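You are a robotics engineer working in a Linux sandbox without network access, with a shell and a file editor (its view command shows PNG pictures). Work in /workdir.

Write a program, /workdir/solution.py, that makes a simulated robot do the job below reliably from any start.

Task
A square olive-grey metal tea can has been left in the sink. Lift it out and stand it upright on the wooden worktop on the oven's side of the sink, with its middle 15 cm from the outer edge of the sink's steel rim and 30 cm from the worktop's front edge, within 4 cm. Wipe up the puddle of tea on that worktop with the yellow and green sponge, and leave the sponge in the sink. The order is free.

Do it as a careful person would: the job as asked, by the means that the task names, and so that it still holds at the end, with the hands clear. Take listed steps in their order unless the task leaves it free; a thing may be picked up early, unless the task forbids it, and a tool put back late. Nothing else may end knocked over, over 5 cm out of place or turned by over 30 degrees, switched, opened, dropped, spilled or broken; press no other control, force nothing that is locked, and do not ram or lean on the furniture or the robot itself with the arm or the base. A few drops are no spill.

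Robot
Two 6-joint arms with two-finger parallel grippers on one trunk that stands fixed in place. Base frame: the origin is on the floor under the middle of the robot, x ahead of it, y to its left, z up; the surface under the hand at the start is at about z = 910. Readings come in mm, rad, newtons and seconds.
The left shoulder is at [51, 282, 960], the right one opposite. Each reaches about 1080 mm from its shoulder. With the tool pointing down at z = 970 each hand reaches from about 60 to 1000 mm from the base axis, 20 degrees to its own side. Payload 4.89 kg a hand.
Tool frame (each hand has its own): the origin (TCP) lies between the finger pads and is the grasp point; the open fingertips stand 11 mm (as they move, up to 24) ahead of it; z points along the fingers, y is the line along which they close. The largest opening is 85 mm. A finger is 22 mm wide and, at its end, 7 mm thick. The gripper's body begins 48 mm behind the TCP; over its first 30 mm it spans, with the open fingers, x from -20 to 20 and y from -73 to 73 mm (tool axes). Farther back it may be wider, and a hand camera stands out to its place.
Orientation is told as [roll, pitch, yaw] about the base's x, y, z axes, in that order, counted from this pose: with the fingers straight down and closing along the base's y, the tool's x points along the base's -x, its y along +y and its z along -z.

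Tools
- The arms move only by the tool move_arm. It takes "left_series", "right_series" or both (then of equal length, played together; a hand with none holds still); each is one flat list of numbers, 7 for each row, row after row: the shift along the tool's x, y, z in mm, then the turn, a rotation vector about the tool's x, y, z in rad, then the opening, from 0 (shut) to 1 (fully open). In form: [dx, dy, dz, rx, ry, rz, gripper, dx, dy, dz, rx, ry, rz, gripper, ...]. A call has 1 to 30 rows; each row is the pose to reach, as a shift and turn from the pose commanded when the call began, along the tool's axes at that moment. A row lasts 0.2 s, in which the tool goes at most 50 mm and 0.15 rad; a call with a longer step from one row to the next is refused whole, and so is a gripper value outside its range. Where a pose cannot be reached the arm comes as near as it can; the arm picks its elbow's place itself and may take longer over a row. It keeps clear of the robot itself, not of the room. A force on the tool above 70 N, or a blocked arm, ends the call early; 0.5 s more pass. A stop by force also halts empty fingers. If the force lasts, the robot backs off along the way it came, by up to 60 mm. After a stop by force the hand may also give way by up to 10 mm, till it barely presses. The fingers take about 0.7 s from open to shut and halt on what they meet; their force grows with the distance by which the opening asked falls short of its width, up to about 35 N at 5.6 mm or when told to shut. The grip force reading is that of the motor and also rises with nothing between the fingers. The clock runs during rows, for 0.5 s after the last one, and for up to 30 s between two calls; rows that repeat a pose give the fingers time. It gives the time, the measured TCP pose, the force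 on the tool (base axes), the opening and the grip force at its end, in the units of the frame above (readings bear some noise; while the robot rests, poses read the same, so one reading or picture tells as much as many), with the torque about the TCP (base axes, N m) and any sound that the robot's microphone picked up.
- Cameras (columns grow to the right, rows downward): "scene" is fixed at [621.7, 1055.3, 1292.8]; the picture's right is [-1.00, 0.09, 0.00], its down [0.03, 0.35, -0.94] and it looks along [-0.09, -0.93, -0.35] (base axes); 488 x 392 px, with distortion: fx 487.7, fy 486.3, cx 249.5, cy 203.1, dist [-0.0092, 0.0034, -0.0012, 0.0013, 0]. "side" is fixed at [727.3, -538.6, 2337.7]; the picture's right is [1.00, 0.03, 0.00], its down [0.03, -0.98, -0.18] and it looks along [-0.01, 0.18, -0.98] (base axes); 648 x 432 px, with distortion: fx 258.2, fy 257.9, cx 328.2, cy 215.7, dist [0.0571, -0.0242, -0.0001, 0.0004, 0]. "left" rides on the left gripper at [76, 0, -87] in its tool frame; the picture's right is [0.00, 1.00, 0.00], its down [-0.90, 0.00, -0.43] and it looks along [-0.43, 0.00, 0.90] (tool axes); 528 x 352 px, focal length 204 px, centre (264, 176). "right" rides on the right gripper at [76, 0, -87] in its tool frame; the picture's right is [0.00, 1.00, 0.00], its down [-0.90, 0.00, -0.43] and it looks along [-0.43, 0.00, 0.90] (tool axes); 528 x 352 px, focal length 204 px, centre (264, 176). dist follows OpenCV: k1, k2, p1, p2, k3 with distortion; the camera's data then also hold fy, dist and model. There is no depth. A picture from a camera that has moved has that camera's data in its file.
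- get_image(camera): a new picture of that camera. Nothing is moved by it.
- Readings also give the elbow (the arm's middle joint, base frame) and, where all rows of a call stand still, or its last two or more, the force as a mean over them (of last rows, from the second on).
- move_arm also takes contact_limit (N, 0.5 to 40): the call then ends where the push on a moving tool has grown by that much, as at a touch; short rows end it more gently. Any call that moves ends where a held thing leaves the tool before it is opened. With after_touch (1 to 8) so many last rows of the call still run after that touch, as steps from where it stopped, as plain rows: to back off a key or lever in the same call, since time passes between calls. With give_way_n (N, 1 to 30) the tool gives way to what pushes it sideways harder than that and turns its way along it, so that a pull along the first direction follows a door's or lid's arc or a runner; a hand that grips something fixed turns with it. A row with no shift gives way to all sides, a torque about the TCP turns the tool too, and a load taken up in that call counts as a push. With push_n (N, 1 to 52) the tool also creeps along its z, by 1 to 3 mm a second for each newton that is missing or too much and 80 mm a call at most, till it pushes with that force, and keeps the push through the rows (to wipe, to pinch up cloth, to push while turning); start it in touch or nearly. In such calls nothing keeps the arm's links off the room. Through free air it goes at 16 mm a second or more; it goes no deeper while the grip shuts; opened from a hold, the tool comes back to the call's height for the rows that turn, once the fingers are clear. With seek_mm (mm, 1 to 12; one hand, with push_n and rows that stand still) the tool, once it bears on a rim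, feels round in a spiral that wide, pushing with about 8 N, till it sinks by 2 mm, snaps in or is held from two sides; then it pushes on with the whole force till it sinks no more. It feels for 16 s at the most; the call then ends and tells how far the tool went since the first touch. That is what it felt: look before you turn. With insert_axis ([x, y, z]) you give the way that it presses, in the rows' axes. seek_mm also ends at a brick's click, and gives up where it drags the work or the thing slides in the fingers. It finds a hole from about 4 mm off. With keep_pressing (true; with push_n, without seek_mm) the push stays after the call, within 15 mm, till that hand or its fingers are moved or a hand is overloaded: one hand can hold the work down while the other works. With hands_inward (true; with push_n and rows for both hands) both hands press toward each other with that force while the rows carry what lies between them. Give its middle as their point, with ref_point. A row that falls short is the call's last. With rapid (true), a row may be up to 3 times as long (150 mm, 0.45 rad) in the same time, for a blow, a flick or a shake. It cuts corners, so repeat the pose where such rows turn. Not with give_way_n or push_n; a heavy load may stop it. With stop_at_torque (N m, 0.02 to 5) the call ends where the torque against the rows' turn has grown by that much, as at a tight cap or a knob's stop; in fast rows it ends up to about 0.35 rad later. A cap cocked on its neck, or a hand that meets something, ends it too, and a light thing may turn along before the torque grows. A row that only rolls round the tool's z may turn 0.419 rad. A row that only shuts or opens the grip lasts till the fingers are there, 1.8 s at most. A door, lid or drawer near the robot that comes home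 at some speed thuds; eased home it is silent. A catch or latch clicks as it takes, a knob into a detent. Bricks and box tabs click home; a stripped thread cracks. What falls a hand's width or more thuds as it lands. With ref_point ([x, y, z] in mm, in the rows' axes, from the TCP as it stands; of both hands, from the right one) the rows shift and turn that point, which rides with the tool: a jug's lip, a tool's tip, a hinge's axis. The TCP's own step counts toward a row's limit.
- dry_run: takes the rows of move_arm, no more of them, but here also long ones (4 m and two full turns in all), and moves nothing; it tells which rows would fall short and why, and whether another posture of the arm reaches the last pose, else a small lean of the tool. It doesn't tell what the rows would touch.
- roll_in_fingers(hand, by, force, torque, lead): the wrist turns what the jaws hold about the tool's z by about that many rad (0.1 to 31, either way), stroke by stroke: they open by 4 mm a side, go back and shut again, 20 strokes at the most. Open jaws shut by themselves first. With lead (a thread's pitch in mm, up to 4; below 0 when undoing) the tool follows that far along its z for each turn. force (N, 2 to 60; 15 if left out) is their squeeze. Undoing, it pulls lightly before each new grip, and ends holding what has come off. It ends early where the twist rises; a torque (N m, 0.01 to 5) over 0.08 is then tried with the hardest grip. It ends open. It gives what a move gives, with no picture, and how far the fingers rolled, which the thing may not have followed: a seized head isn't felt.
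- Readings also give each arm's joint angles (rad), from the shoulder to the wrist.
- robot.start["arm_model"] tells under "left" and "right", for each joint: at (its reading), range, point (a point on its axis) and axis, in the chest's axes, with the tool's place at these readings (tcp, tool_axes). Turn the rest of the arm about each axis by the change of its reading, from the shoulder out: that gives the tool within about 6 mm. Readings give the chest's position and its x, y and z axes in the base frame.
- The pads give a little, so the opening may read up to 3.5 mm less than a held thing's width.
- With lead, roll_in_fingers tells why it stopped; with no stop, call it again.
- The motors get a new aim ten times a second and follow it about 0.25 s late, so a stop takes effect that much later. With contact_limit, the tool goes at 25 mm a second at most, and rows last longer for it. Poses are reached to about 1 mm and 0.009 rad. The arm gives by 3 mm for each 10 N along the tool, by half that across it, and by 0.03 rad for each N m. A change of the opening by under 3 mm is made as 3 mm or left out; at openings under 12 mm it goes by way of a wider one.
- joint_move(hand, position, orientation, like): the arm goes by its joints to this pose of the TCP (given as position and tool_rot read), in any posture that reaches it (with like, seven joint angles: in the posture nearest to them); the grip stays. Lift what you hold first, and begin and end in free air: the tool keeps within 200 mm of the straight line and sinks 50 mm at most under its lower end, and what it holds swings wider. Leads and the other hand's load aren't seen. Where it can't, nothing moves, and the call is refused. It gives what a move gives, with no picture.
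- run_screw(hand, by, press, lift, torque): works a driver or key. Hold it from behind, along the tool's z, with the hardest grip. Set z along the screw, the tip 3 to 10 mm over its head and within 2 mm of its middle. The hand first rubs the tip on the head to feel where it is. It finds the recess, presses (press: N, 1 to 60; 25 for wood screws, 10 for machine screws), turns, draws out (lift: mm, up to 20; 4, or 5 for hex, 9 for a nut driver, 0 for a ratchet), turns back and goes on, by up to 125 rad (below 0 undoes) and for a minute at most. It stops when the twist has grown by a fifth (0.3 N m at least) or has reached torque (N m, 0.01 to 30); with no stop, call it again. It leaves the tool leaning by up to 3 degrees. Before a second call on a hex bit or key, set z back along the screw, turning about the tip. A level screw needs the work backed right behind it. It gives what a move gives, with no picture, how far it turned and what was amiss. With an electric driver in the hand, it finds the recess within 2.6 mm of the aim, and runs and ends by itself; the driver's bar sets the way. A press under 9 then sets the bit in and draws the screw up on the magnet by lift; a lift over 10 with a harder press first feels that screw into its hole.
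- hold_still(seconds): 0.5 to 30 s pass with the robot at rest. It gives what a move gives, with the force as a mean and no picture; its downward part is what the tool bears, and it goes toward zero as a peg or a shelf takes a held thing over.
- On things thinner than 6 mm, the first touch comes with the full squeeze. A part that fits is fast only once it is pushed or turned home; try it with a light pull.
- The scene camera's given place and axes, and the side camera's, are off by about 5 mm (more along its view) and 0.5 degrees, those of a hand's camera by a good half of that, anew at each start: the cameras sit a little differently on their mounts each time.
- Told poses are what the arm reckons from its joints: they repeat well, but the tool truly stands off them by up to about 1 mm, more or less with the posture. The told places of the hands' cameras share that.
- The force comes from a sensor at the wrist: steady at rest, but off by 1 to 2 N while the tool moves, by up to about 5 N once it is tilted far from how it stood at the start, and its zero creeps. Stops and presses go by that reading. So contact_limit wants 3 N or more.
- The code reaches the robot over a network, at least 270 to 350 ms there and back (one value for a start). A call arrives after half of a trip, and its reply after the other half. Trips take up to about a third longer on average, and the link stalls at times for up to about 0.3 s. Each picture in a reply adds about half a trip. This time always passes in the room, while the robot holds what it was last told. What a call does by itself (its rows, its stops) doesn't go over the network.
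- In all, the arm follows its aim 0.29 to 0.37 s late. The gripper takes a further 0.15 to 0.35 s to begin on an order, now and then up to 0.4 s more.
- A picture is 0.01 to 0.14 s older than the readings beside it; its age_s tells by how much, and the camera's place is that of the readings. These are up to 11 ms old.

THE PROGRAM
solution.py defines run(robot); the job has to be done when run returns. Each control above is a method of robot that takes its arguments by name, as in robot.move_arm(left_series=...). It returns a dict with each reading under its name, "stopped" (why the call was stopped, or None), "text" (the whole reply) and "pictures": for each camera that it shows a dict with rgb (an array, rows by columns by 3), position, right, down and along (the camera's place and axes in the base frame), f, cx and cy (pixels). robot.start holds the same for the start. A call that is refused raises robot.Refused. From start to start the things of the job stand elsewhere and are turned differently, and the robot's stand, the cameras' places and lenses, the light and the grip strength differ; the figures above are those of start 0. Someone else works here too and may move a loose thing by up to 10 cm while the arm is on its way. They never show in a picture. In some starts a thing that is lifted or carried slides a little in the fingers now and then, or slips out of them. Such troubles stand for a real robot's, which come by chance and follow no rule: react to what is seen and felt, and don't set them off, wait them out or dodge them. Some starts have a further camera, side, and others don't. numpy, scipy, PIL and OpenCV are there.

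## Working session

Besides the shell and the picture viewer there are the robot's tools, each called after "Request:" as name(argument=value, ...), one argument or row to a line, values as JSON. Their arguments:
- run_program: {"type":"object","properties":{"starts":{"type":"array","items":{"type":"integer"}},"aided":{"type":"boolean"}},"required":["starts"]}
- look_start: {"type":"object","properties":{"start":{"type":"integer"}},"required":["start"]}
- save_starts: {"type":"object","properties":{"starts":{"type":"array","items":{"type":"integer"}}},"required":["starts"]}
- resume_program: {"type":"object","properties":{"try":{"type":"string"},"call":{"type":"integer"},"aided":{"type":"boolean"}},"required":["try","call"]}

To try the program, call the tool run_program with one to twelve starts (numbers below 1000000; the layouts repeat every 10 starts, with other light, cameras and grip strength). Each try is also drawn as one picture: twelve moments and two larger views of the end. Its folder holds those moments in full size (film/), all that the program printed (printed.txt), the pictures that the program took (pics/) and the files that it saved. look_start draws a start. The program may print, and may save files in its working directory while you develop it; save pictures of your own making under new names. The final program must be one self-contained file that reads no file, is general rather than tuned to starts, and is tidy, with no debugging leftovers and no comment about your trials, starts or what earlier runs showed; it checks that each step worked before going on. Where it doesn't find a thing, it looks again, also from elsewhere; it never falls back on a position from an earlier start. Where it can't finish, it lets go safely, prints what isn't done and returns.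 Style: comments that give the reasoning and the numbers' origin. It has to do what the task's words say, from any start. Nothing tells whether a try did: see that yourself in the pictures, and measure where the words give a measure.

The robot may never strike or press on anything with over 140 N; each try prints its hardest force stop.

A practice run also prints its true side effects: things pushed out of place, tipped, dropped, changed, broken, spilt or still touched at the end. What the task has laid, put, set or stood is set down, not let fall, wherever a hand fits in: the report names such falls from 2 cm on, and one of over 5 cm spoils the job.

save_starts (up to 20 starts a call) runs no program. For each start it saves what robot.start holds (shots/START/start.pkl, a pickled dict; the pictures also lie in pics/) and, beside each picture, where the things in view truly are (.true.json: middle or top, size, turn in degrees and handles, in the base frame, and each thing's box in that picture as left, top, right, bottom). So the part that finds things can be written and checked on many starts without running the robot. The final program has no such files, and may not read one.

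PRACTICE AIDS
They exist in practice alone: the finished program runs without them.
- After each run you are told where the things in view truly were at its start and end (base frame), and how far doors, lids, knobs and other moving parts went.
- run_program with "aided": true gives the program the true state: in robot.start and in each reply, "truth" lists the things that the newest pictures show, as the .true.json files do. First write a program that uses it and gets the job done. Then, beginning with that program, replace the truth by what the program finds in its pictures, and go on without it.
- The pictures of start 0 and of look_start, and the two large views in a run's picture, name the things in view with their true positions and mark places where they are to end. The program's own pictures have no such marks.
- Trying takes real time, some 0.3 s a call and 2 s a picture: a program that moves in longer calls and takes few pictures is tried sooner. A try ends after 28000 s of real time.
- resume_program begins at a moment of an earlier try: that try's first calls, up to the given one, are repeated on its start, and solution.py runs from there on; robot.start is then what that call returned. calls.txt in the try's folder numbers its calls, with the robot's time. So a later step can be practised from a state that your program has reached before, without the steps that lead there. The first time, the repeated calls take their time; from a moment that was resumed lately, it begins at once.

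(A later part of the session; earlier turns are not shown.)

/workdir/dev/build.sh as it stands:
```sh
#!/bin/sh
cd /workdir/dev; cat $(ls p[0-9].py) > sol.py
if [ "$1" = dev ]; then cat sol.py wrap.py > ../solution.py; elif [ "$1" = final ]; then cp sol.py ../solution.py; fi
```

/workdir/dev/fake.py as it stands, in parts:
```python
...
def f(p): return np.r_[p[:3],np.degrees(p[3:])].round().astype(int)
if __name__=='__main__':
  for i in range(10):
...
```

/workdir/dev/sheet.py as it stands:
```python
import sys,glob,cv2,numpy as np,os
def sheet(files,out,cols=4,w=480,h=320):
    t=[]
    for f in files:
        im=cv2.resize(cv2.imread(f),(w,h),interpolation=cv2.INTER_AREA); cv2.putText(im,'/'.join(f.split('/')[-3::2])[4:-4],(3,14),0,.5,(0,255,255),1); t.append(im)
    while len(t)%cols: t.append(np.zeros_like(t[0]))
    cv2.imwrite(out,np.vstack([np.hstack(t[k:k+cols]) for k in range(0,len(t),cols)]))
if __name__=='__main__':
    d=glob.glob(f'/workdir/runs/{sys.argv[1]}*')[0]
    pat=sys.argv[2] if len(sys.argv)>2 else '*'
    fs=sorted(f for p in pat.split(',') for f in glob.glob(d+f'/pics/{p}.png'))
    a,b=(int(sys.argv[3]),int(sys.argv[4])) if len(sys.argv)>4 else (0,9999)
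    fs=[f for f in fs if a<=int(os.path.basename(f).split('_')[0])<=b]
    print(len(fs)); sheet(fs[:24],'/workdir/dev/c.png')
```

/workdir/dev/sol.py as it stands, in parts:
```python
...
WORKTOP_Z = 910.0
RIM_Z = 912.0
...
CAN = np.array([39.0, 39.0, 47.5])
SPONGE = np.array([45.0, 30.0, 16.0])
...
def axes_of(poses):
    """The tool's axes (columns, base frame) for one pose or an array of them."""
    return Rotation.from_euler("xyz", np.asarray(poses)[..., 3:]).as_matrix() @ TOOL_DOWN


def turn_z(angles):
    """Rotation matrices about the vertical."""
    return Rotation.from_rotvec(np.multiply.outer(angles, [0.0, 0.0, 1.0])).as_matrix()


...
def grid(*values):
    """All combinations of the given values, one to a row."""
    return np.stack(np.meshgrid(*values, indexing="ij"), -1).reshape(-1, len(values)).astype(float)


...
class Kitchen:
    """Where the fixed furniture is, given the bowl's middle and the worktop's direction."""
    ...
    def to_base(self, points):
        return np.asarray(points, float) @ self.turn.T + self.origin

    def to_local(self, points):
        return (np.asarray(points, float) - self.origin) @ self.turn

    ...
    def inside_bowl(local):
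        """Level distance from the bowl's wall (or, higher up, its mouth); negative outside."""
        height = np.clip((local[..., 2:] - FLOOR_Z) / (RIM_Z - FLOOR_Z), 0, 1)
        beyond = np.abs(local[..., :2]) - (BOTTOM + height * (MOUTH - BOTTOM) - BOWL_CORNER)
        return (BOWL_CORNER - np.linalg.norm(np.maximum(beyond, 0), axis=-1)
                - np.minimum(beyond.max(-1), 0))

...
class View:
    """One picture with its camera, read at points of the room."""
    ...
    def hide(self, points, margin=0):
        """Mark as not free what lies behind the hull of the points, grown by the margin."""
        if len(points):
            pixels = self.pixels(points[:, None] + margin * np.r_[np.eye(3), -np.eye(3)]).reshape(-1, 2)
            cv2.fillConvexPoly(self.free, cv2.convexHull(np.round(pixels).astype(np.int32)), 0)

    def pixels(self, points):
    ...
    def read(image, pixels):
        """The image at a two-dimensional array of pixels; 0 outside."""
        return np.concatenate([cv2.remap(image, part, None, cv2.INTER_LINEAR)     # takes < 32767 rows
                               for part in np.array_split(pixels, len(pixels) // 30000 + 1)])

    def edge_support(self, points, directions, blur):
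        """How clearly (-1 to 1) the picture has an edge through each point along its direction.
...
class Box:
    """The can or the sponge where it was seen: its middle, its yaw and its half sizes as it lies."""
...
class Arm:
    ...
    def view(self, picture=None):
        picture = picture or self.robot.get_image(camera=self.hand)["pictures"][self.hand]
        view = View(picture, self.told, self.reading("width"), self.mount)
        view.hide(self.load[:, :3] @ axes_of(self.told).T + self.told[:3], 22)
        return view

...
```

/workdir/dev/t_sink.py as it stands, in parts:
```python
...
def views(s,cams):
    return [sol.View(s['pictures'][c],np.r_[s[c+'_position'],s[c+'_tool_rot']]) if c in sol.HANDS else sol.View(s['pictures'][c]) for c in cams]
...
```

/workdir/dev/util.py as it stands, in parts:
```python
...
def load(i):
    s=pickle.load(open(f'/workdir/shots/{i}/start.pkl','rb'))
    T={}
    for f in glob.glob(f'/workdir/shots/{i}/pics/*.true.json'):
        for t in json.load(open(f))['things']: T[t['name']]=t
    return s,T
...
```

View /workdir/dev/c.png

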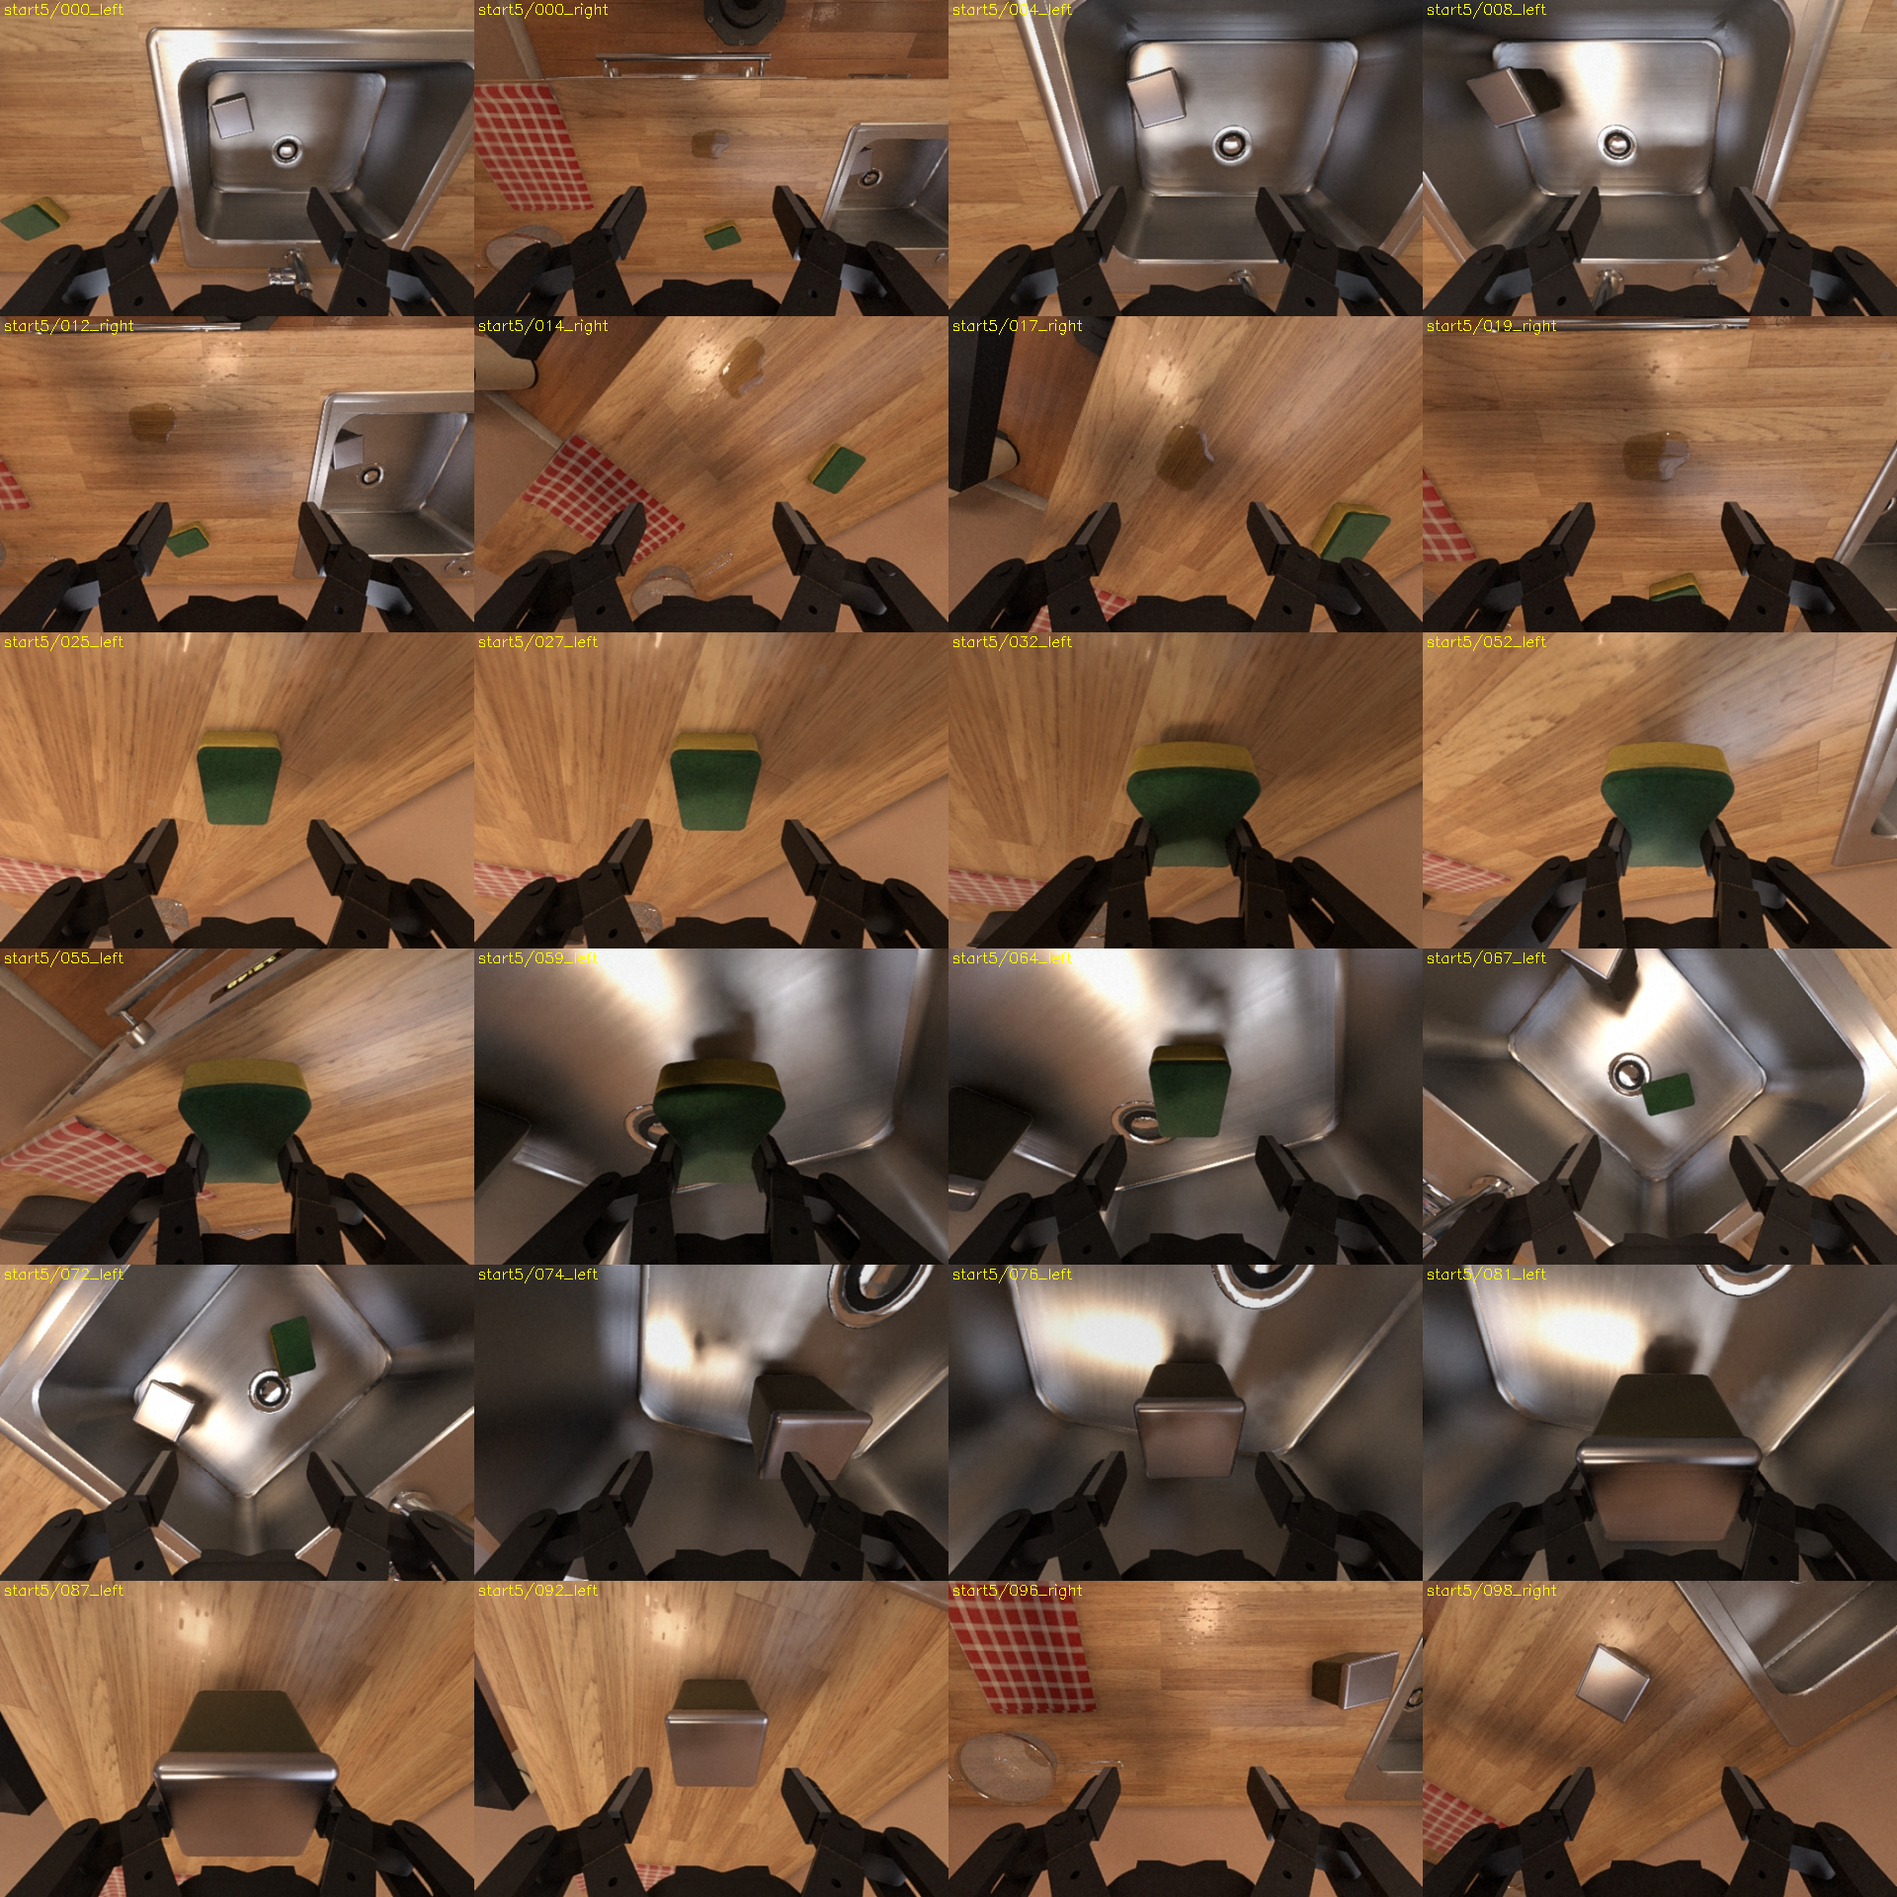

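```bash
cd /workdir/dev; cat > data.py <<'EOF'
import pickle,glob,numpy as np,re,importlib,os
os.system('/workdir/dev/build.sh')
import sol
from sol import *
def runs(pat='006*'):
    out={}
    for d in sorted(glob.glob('/workdir/runs/'+pat)):
        if os.path.exists(d+'/views.pkl'): out[os.path.basename(d)]=pickle.load(open(d+'/views.pkl','rb'))
    return out
def mkview(e):
    v=View(e['pic'],e['told'],e['width'],e['mount'])
    v.hide(e['load'][:, :3] @ axes_of(e['told']).T + e['told'][:3], 22)
    return v
def kit(L): return Kitchen(*L[-1]['kitchen'])
def sponge_truth(t):
    C=np.array(t['corners']); e=max([C[1]-C[0],C[2]-C[1]],key=lambda v:np.hypot(*v[:2]))
    return Box(t['centre'],np.arctan2(e[1],e[0]),SPONGE)
def can_truth(t): return Box(t['centre'],np.radians(t['yaw']),CAN)
EOF
python - <<'EOF'
from data import *
R=runs()
L=R['006_start5']
for k,e in enumerate(L): print(k,e['n'],e['hand'],np.round(e['told'],2),e['width'],len(e['load']),e['truth']['olive tea tin']['centre'])
print(L[5]['truth'].keys()); print(L[5]['truth']['olive tea tin']); print(L[5]['truth']['sponge'])
print({k:len(v) for k,v in R.items()})
EOF
```

```text
0 0 right [ 437.  -186.6 1228.3    0.    -0.     0. ] 85.3 0 [612.0, 251.0, 787.0]
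1 0 left [ 595.5  263.8 1127.4    0.     0.     0. ] 85.3 0 [612.0, 251.0, 787.0]
2 3 left [ 6.4560e+02  2.9950e+02  1.0433e+03 -0.0000e+00  0.0000e+00 -1.0000e-02] 85.3 0 [612.0, 251.0, 787.0]
3 6 left [ 6.4760e+02  4.9950e+02  1.0432e+03 -0.0000e+00  0.0000e+00 -1.0000e-02] 85.3 0 [612.0, 251.0, 787.0]
4 9 right [ 5.3440e+02 -2.7700e+01  1.1815e+03 -0.0000e+00  0.0000e+00 -1.0000e-02] 85.3 0 [612.0, 251.0, 787.0]
5 11 right [ 5.5950e+02 -3.0030e+02  1.2007e+03  0.0000e+00 -0.0000e+00 -7.1000e-01] 85.3 0 [612.0, 251.0, 787.0]
6 13 right [ 5.1190e+02 -1.7550e+02  1.0592e+03  0.0000e+00  0.0000e+00 -1.0100e+00] 85.3 0 [612.0, 251.0, 787.0]
7 15 right [ 5.0760e+02 -1.8370e+02  1.0591e+03  0.0000e+00  0.0000e+00 -1.0000e-02] 85.3 0 [612.0, 251.0, 787.0]
8 19 left [ 7.921e+02 -1.315e+02  9.993e+02 -0.000e+00 -3.500e-01 -1.130e+00] 85.3 0 [612.0, 251.0, 787.0]
9 21 left [ 7.924e+02 -1.354e+02  9.897e+02 -0.000e+00 -3.500e-01 -1.130e+00] 85.3 0 [612.0, 251.0, 787.0]
10 25 left [ 8.009e+02 -1.525e+02  9.774e+02  0.000e+00 -3.500e-01 -1.130e+00] 44.8 6 [612.0, 251.0, 787.0]
11 39 left [ 5.6460e+02 -3.9300e+01  1.0075e+03 -0.0000e+00 -3.5000e-01 -5.0000e-01] 44.8 6 [612.0, 251.0, 787.0]
12 41 left [ 4.1990e+02 -3.0130e+02  1.0076e+03  0.0000e+00 -3.5000e-01 -5.0000e-01] 44.8 6 [612.0, 251.0, 787.0]
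13 44 left [ 6.918e+02  4.798e+02  8.073e+02 -0.000e+00 -3.500e-01 -5.300e-01] 44.8 6 [612.0, 251.0, 787.0]
14 48 left [ 6.726e+02  4.916e+02  8.349e+02 -0.000e+00 -3.500e-01 -5.300e-01] 85.3 0 [612.0, 251.0, 787.0]
15 50 left [7.0650e+02 4.7640e+02 1.0165e+03 0.0000e+00 2.6000e-01 7.9000e-01] 85.3 0 [612.0, 251.0, 787.0]
16 54 left [ 7.0630e+02  3.2370e+02  1.0163e+03  0.0000e+00  2.6000e-01 -8.1000e-01] 85.3 0 [612.0, 251.0, 787.0]
17 56 left [ 6.090e+02  2.618e+02  8.766e+02  0.000e+00 -1.700e-01 -1.310e+00] 85.3 0 [696.0, 258.0, 787.0]
18 58 left [ 6.942e+02  2.672e+02  8.668e+02  0.000e+00 -1.700e-01 -1.330e+00] 85.3 0 [696.0, 258.0, 787.0]
19 62 left [ 6.965e+02  2.585e+02  8.517e+02 -1.000e-02 -1.800e-01 -1.320e+00] 77.6 36 [697.0, 258.0, 827.0]
20 67 left [ 6.3620e+02 -1.9500e+01  1.0227e+03  0.0000e+00 -1.8000e-01 -1.3200e+00] 77.6 36 [637.0, -20.0, 997.0]
21 71 left [ 6.3320e+02 -7.8000e+00  1.0468e+03  0.0000e+00 -1.8000e-01 -1.3200e+00] 85.3 0 [637.0, -20.0, 957.0]
22 74 right [ 667.  -317.8 1220.     0.     0.     0. ] 85.3 0 [637.0, -20.0, 957.0]
23 76 right [ 7.0350e+02  2.3000e+00  1.1602e+03  0.0000e+00  0.0000e+00 -7.4000e-01] 85.3 0 [637.0, -20.0, 957.0]
24 79 left [ 6.4360e+02  3.0050e+02  1.0432e+03 -0.0000e+00  0.0000e+00 -1.0000e-02] 85.3 0 [637.0, -20.0, 957.0]
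25 82 left [ 6.4540e+02  5.0080e+02  1.0428e+03 -0.0000e+00  0.0000e+00 -1.0000e-02] 85.3 0 [637.0, -20.0, 957.0]
dict_keys(['olive tea tin', 'right kitchen unit worktop', 'sponge', 'sink bowl inside', 'tap spout', 'tap lever', 'oven mode dial', 'oven temperature dial', 'tea towel', 'plug', 'bar of soap'])
{'name': 'olive tea tin', 'centre': [612.0, 251.0, 787.0], 'size': [78.0, 78.0, 95.0], 'yaw': 105.0, 'tilt': 0, 'foot_top_z': [740.0, 835.0]}
{'name': 'sponge', 'centre': [800.0, -153.0, 926.0], 'corners': [[754.0, -125.0, 913.0], [792.0, -206.0, 913.0], [846.0, -181.0, 913.0], [808.0, -100.0, 927.0]], 'top_z': 942.0}
{'006_start1': 26, '006_start10': 26, '006_start11': 26, '006_start16': 26, '006_start19': 26, '006_start2': 26, '006_start4': 26, '006_start5': 26, '006_start6': 26, '006_start7': 26, '006_start8': 26, '006_start9': 26}
```

```bash
cd /workdir/dev; cat > t_crop.py <<'EOF'
from data import *
import sys
R=runs()
idx=[int(a) for a in sys.argv[1].split(',')]
tiles=[]
for name,L in R.items():
    for k in idx:
        e=L[k]; v=mkview(e); b=can_truth(e['truth']['olive tea tin'])
        C=grid((-39,39),(-39,39),(-47.5,47.5))@turn_z(b.yaw).T+b.centre
        p=v.pixels(C); c=(p.min(0)+p.max(0))/2; s=max(np.ptp(p,axis=0).max()*0.8,45)
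        S=220; M=np.array([[S/(2*s),0,S/2-c[0]*S/(2*s)],[0,S/(2*s),S/2-c[1]*S/(2*s)]])
        im=cv2.warpAffine(e['pic']['rgb'],M,(S,S),flags=cv2.INTER_CUBIC)
        im=(255*(im/255)**0.7).astype(np.uint8)
        for q in p: cv2.circle(im,tuple(np.round(M@np.r_[q,1]).astype(int).tolist()),2,(0,255,0),-1)
        cv2.putText(im,f'{name[9:]}:{k}',(2,12),0,.45,(255,255,0),1)
        tiles.append(im)
cols=8
while len(tiles)%cols: tiles.append(0*tiles[0])
cv2.imwrite('c.png',np.vstack([np.hstack(tiles[k:k+cols]) for k in range(0,len(tiles),cols)])[...,::-1])
EOF
python t_crop.py 2,3,16,18
```

```text
(no output)
```

View /workdir/dev/c.png

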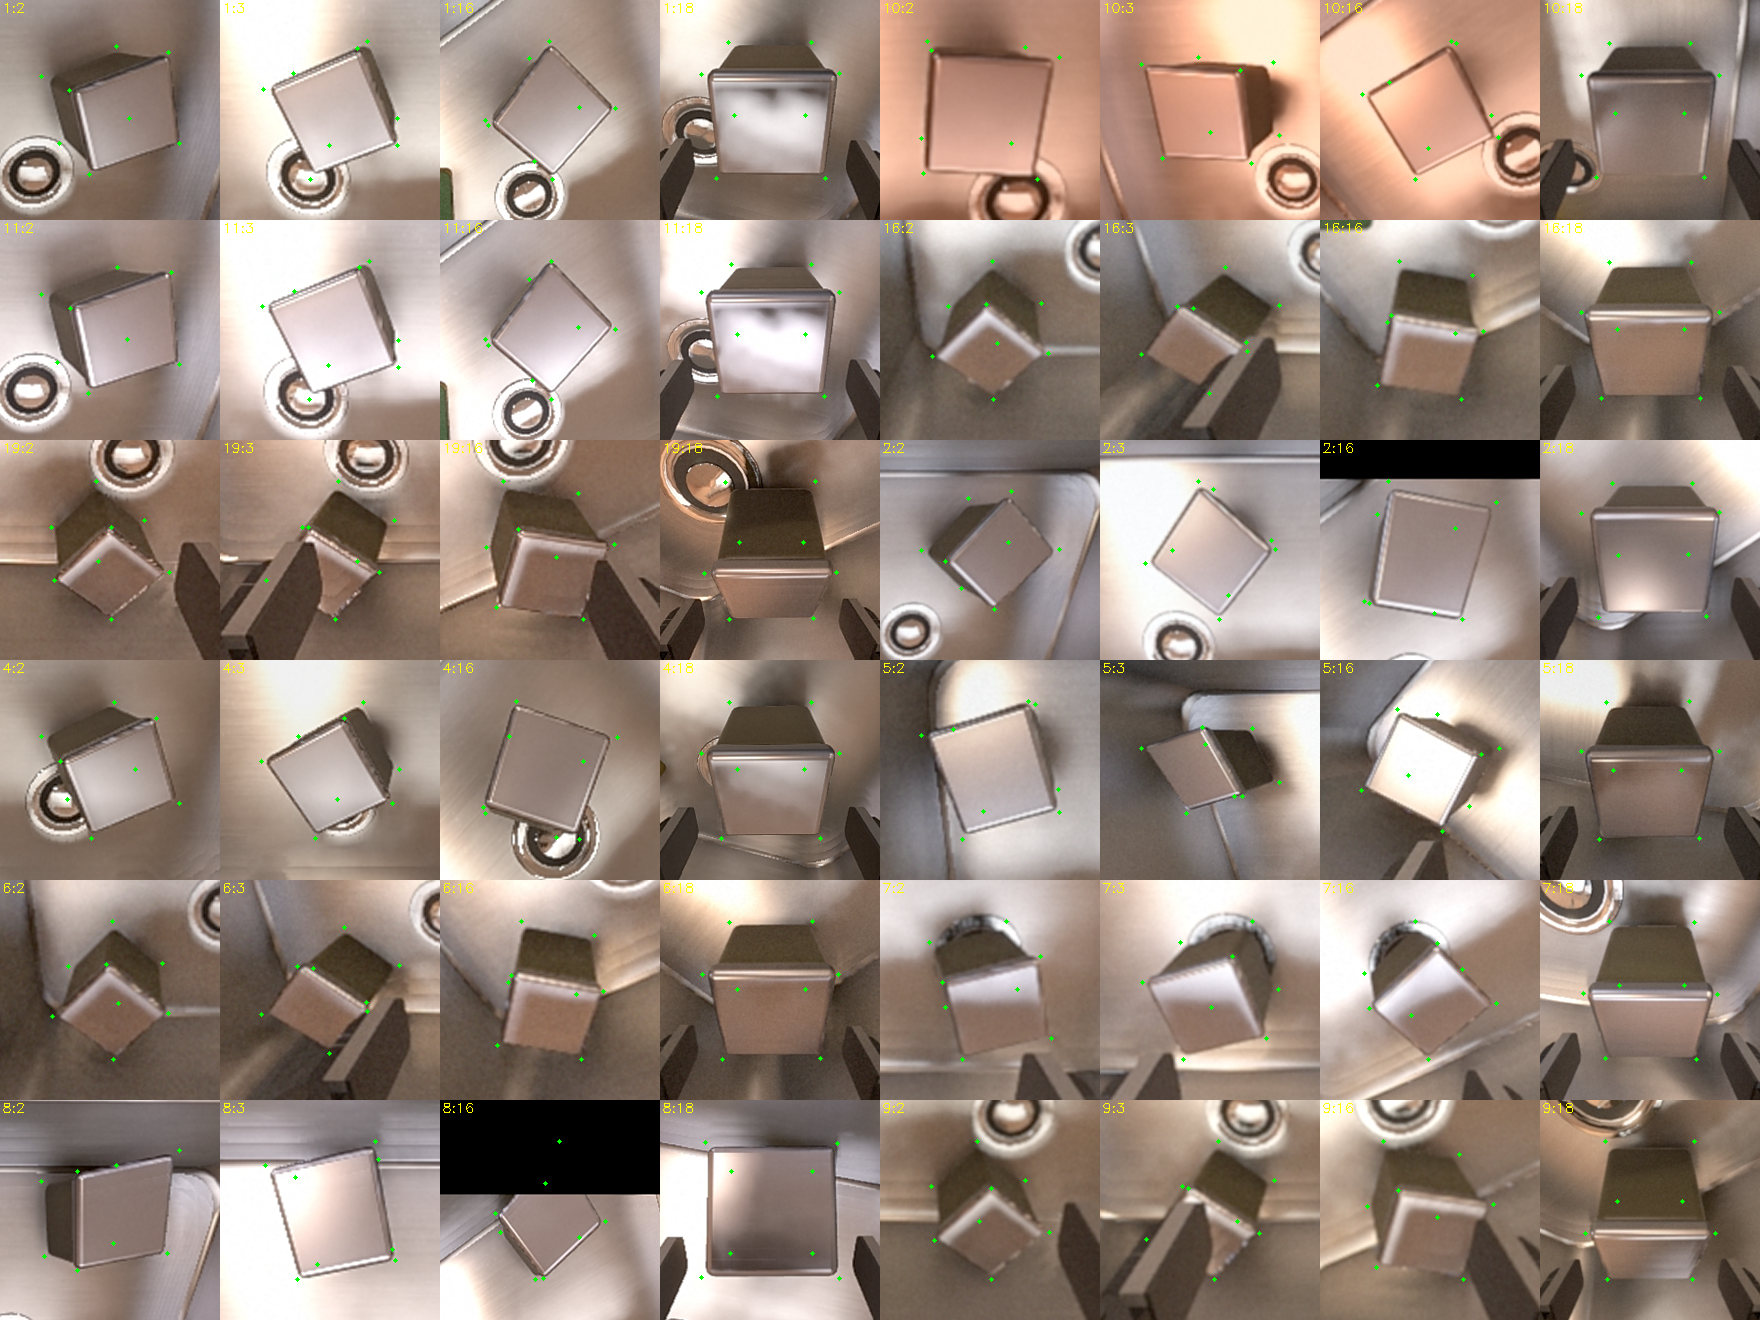

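```bash
cd /workdir/dev; sed -n 66,80p ../runs/006_start8/printed.txt | cut -c1-220; grep -c . ../runs/006_start8/calls.txt; sed -n 64,76p ../runs/006_start8/calls.txt | cut -c1-200; python sheet.py 006_start8 '*right' 72 95
```

```text
  #58 t127.3 right 12r [615.8, -237.9, 812.2] [0.0, 0.527, 0.195] F [0.9, 1.5, 1.4] w 85.3 0.2  
  #59 t129.7 right 1r [617.3, -237.7, 814.4] [0.002, 0.52, 0.197] F [-0.2, 0.8, 7.2] w 77.9 27.1  
  #60 t131.7 right 5r [615.4, -238.3, 851.4] [-0.002, 0.527, 0.187] F [0.7, 0.3, -0.9] w 77.7 26.1  
  #61 get_image {'camera': 'right'}
  #62 t133.6 right 2r [615.5, -238.3, 851.3] [-0.002, 0.527, 0.187] F [0.7, 0.3, -1.2] w 77.7 26.0  
  #63 t137.0 right 11r [646.6, -339.5, 1057.4] [-0.005, 0.526, 0.784] F [0.0, 2.1, -1.0] w 77.7 26.1  
  #64 t139.4 right 7r [647.1, -479.9, 1057.0] [-0.002, 0.523, 0.786] F [-0.1, 2.5, -0.1] w 77.7 25.5  
  #65 t142.9 right 12r [728.7, -720.3, 1023.3] [0.0, 0.525, 0.785] F [-0.1, 2.3, 1.2] w 75.2 15.6  
  #66 get_image {'camera': 'right'}
  #67 t144.4 right 15r [729.4, -720.5, 1031.4] [0.007, 0.522, 0.789] F [0.9, 0.5, 5.4] w 27.3 2.5 stopped in row 1 (right hand): the force on the tool changed by as much as was asked; the commanded pose now lies on the r
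  #68 t147.0 right 1r [729.4, -720.2, 1031.6] [0.001, 0.524, 0.787] F [-0.2, 1.5, 1.3] w 85.3 0.1  
  #69 t149.2 right 6r [751.9, -697.3, 1085.0] [0.001, 0.524, 0.787] F [-0.1, 1.9, 0.8] w 85.3 0.0  
  #70 get_image {'camera': 'right'}
CAN [693.0, -706.0, 957.0] 48.0 0
  #71 t152.5 right 7r [726.6, -837.5, 1085.8] [0.002, 0.131, 0.269] F [0.4, 0.7, 0.5] w 85.3 0.0  
81
64 139.4 s move_arm
65 142.9 s move_arm
66 143.2 s get_image
67 144.4 s move_arm
68 147.0 s move_arm
69 149.2 s move_arm
70 149.6 s get_image
71 152.5 s move_arm
72 155.0 s move_arm
73 155.4 s get_image
74 158.6 s move_arm
75 158.9 s get_image
76 162.1 s move_arm
6
```

View /workdir/dev/c.png

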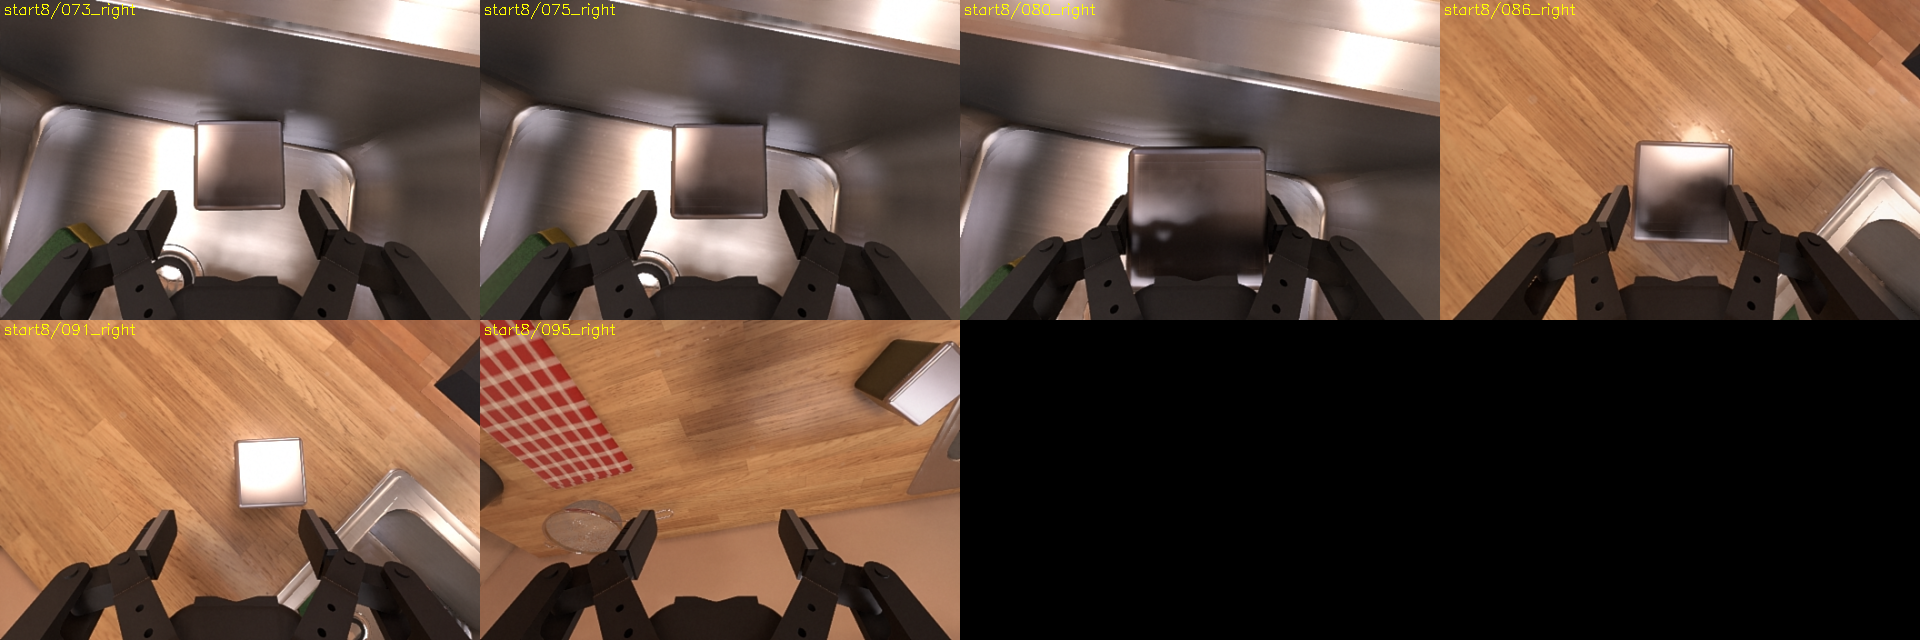

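```bash
cd /workdir/dev; cat > t_can.py <<'EOF'
from data import *
import time
R=runs()
EDGES=np.array([np.roll([0,a,b],k) for k in range(3) for a in (-1,1) for b in (-1,1)],float)   # 0 along the edge
def sees(view,kitchen,points):
    eye=kitchen.to_local(view.position); p=kitchen.to_local(points)
    if eye[2]<=RIM_Z: return np.ones(p.shape[:-1],bool)
    share=(RIM_Z-p[...,2:])/(eye[2]-p[...,2:])
    return (p[...,2]>WORKTOP_Z-5)|(kitchen.inside_bowl(p+share*(eye-p))>3)
def outline(view,centres,yaws,half,rad,count):
    turns=turn_z(yaws)
    eye=np.einsum('nji,nj->ni',turns,view.position-centres)
    facing=(EDGES*eye[:,None]>half-rad).sum(2)
    along=1-np.abs(EDGES)
    core=EDGES*(half-rad)
    n=np.cross(along,eye[:,None]-core); n/=np.linalg.norm(n,axis=2,keepdims=True)
    n*=np.sign((n*EDGES).sum(2,keepdims=True))
    mid=core+rad*n
    t=(2*(np.arange(count)+.5)/count-1)
    pts=mid[:,:,None]+(along*(half-rad))[:,None]*t[:,None]
    N=len(centres)
    pts=pts.reshape(N,-1,3)@turns.transpose(0,2,1)+centres[:,None]
    dirs=np.repeat(along,count,0)@turns.transpose(0,2,1)
    return pts,dirs,np.repeat(facing,count,1),np.repeat(n,count,1)@turns.transpose(0,2,1)
if __name__=='__main__':
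    # profile of support vs offset for classes of edges
    offs=np.arange(-6,4,0.5)
    acc={}
    for name,L in R.items():
        K=kit(L)
        for k in (2,3,16,18,21,22,23):
            e=L[k]; v=mkview(e); b=can_truth(e['truth']['olive tea tin']); b.centre[2]+=.5
            pts,dirs,f,n=outline(v,b.centre[None],np.array([b.yaw]),CAN,4,8)
            cls=np.repeat(EDGES[:,2],8)
            S=[]
            for o in offs:
                s,free=v.edge_support(pts+o*n,dirs,0); S.append(s[0])
            S=np.array(S); ok=free[0]&sees(v,K,pts)[0]&(f[0]==1)
            for c in (-1,0,1):
                acc.setdefault((k in (18,21),c),[]).append(S[:,ok&(cls==c)])
    np.set_printoptions(linewidth=200,precision=2,suppress=True)
    print(offs)
    for key,a in acc.items(): print(key,np.concatenate(a,1).mean(1))
EOF
python t_can.py
```

```text
[-6.  -5.5 -5.  -4.5 -4.  -3.5 -3.  -2.5 -2.  -1.5 -1.  -0.5  0.   0.5  1.   1.5  2.   2.5  3.   3.5]
(False, -1) [0.42 0.46 0.5  0.54 0.57 0.6  0.6  0.6  0.58 0.56 0.52 0.47 0.43 0.38 0.33 0.29 0.26 0.23 0.21 0.21]
(False, 0) [0.42 0.46 0.5  0.53 0.55 0.55 0.55 0.52 0.49 0.45 0.41 0.36 0.31 0.25 0.2  0.15 0.11 0.08 0.06 0.04]
(False, 1) [0.25 0.31 0.37 0.42 0.47 0.5  0.52 0.54 0.56 0.55 0.54 0.51 0.47 0.42 0.36 0.3  0.23 0.16 0.12 0.08]
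(True, -1) [0.05 0.09 0.17 0.25 0.34 0.42 0.48 0.5  0.47 0.43 0.38 0.31 0.25 0.21 0.2  0.2  0.2  0.2  0.18 0.16]
(True, 0) [ 0.22  0.33  0.42  0.5   0.55  0.56  0.51  0.41  0.29  0.19  0.13  0.09  0.06  0.03  0.02  0.01  0.01  0.   -0.01 -0.02]
(True, 1) [ 0.07  0.12  0.18  0.27  0.36  0.44  0.49  0.51  0.52  0.52  0.51  0.47  0.38  0.26  0.15  0.07  0.03  0.01  0.   -0.  ]
```

```bash
cd /workdir/dev; cat > t_can2.py <<'EOF'
from t_can import *
np.set_printoptions(linewidth=200,precision=2,suppress=True)
zs=np.arange(20,52,1.5); A=[];B=[]
for name,L in R.items():
    K=kit(L); out=[]
    for k in (2,3,16,18,21,22,23):
        e=L[k]; v=mkview(e); b=can_truth(e['truth']['olive tea tin']); b.centre[2]+=.5
        for q in range(4):
            T=turn_z(b.yaw+q*np.pi/2); eye=T.T@(v.position-b.centre)
            if eye[0]<75: continue
            P=grid(zs,np.linspace(-25,25,6))
            pts=(np.c_[np.full(len(P),38),P[:,1],P[:,0]]@T.T+b.centre).reshape(len(zs),-1,3)
            s,free=v.edge_support(pts,np.broadcast_to(T[:,1],pts.shape),0)
            if not (free.all() and sees(v,K,pts).all()): continue
            A.append(s.mean(1)); B.append(v.read(v.log,v.pixels(pts)).mean((1,2)))
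            face=(grid([36],np.linspace(-25,25,6),np.linspace(-35,22,6))@T.T+b.centre)[None]
            c=np.median(v.read(v.rgb,v.pixels(face))[0],0); out.append((k,*np.round(c).astype(int).tolist()))
    e=L[2]; v=mkview(e); fl=K.to_base(grid(np.arange(-150,150,10),np.arange(-200,200,10),[740]))[None]
    c=v.read(v.rgb,v.pixels(fl))[0]
    print(name[4:],np.percentile(c,[5,50],axis=0).round().astype(int).tolist(),out)
print(zs); print(np.mean(A,0)); print(np.mean(B,0))
EOF
python t_can2.py
```

```text
start1 [[66, 52, 43], [113, 94, 85]] [(2, 44, 33, 24), (2, 53, 43, 33), (18, 56, 43, 30), (21, 92, 61, 34), (22, 83, 58, 33), (22, 50, 31, 13), (23, 86, 59, 35)]
start10 [[93, 52, 34], [136, 86, 65]] [(3, 56, 30, 16), (18, 40, 32, 25), (21, 52, 33, 16), (22, 104, 68, 41), (22, 44, 27, 10), (23, 77, 53, 32)]
start11 [[91, 72, 61], [144, 123, 116]] [(2, 61, 49, 40), (2, 65, 52, 44), (22, 85, 61, 37), (22, 52, 34, 17), (23, 85, 59, 38)]
start16 [[71, 58, 48], [139, 124, 118]] [(2, 45, 36, 24), (2, 52, 41, 30), (16, 43, 34, 22), (18, 57, 46, 31), (21, 83, 58, 31), (22, 67, 47, 24), (22, 79, 52, 29), (23, 50, 36, 19)]
start19 [[66, 50, 39], [140, 110, 95]] [(2, 52, 36, 22), (2, 49, 34, 19), (16, 65, 46, 30), (18, 30, 20, 12), (21, 63, 41, 19), (22, 63, 37, 16), (22, 56, 36, 14), (23, 67, 43, 22), (23, 58, 39, 19)]
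start2 [[77, 64, 53], [124, 108, 102]] [(2, 43, 34, 25), (18, 62, 51, 41), (21, 85, 55, 30), (22, 56, 38, 19), (22, 65, 41, 22)]
start4 [[76, 59, 47], [121, 102, 91]] [(2, 46, 36, 25), (3, 47, 37, 28), (18, 45, 35, 23), (21, 72, 49, 25), (22, 63, 44, 22), (22, 54, 34, 14), (23, 48, 34, 17)]
start5 [[76, 62, 53], [114, 101, 95]] [(3, 29, 23, 15), (16, 75, 58, 44), (16, 74, 59, 48), (18, 33, 27, 18), (21, 64, 47, 26), (22, 85, 57, 35), (22, 47, 28, 11)]
start6 [[58, 46, 38], [113, 95, 85]] [(2, 39, 29, 17), (2, 51, 38, 27), (3, 38, 28, 15), (16, 47, 35, 19), (18, 49, 37, 22), (21, 66, 43, 20), (22, 58, 37, 16), (22, 69, 41, 19), (23, 50, 33, 16)]
start7 [[90, 70, 58], [149, 128, 120]] [(2, 46, 36, 25), (3, 60, 48, 37), (3, 67, 53, 41), (16, 60, 48, 35), (18, 57, 46, 30), (21, 67, 48, 28), (22, 58, 35, 15), (22, 90, 61, 34), (23, 89, 58, 34)]
start8 [[88, 69, 59], [132, 112, 104]] [(2, 37, 28, 21), (22, 62, 43, 23), (23, 91, 62, 40)]
start9 [[57, 41, 29], [129, 107, 93]] [(2, 46, 36, 22), (2, 41, 30, 17), (16, 68, 52, 36), (18, 43, 32, 18), (21, 56, 38, 17), (22, 53, 36, 18), (22, 46, 34, 17), (23, 56, 40, 24), (23, 46, 35, 19)]
[20.  21.5 23.  24.5 26.  27.5 29.  30.5 32.  33.5 35.  36.5 38.  39.5 41.  42.5 44.  45.5 47.  48.5 50.  51.5]
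[0.08 0.1  0.12 0.16 0.21 0.28 0.36 0.43 0.52 0.58 0.6  0.6  0.58 0.58 0.62 0.65 0.64 0.64 0.65 0.65 0.65 0.63]
[3.96 3.96 3.95 3.96 3.96 3.96 3.97 3.99 4.03 4.1  4.17 4.23 4.28 4.33 4.39 4.48 4.59 4.64 4.69 4.76 4.82 4.87]
```

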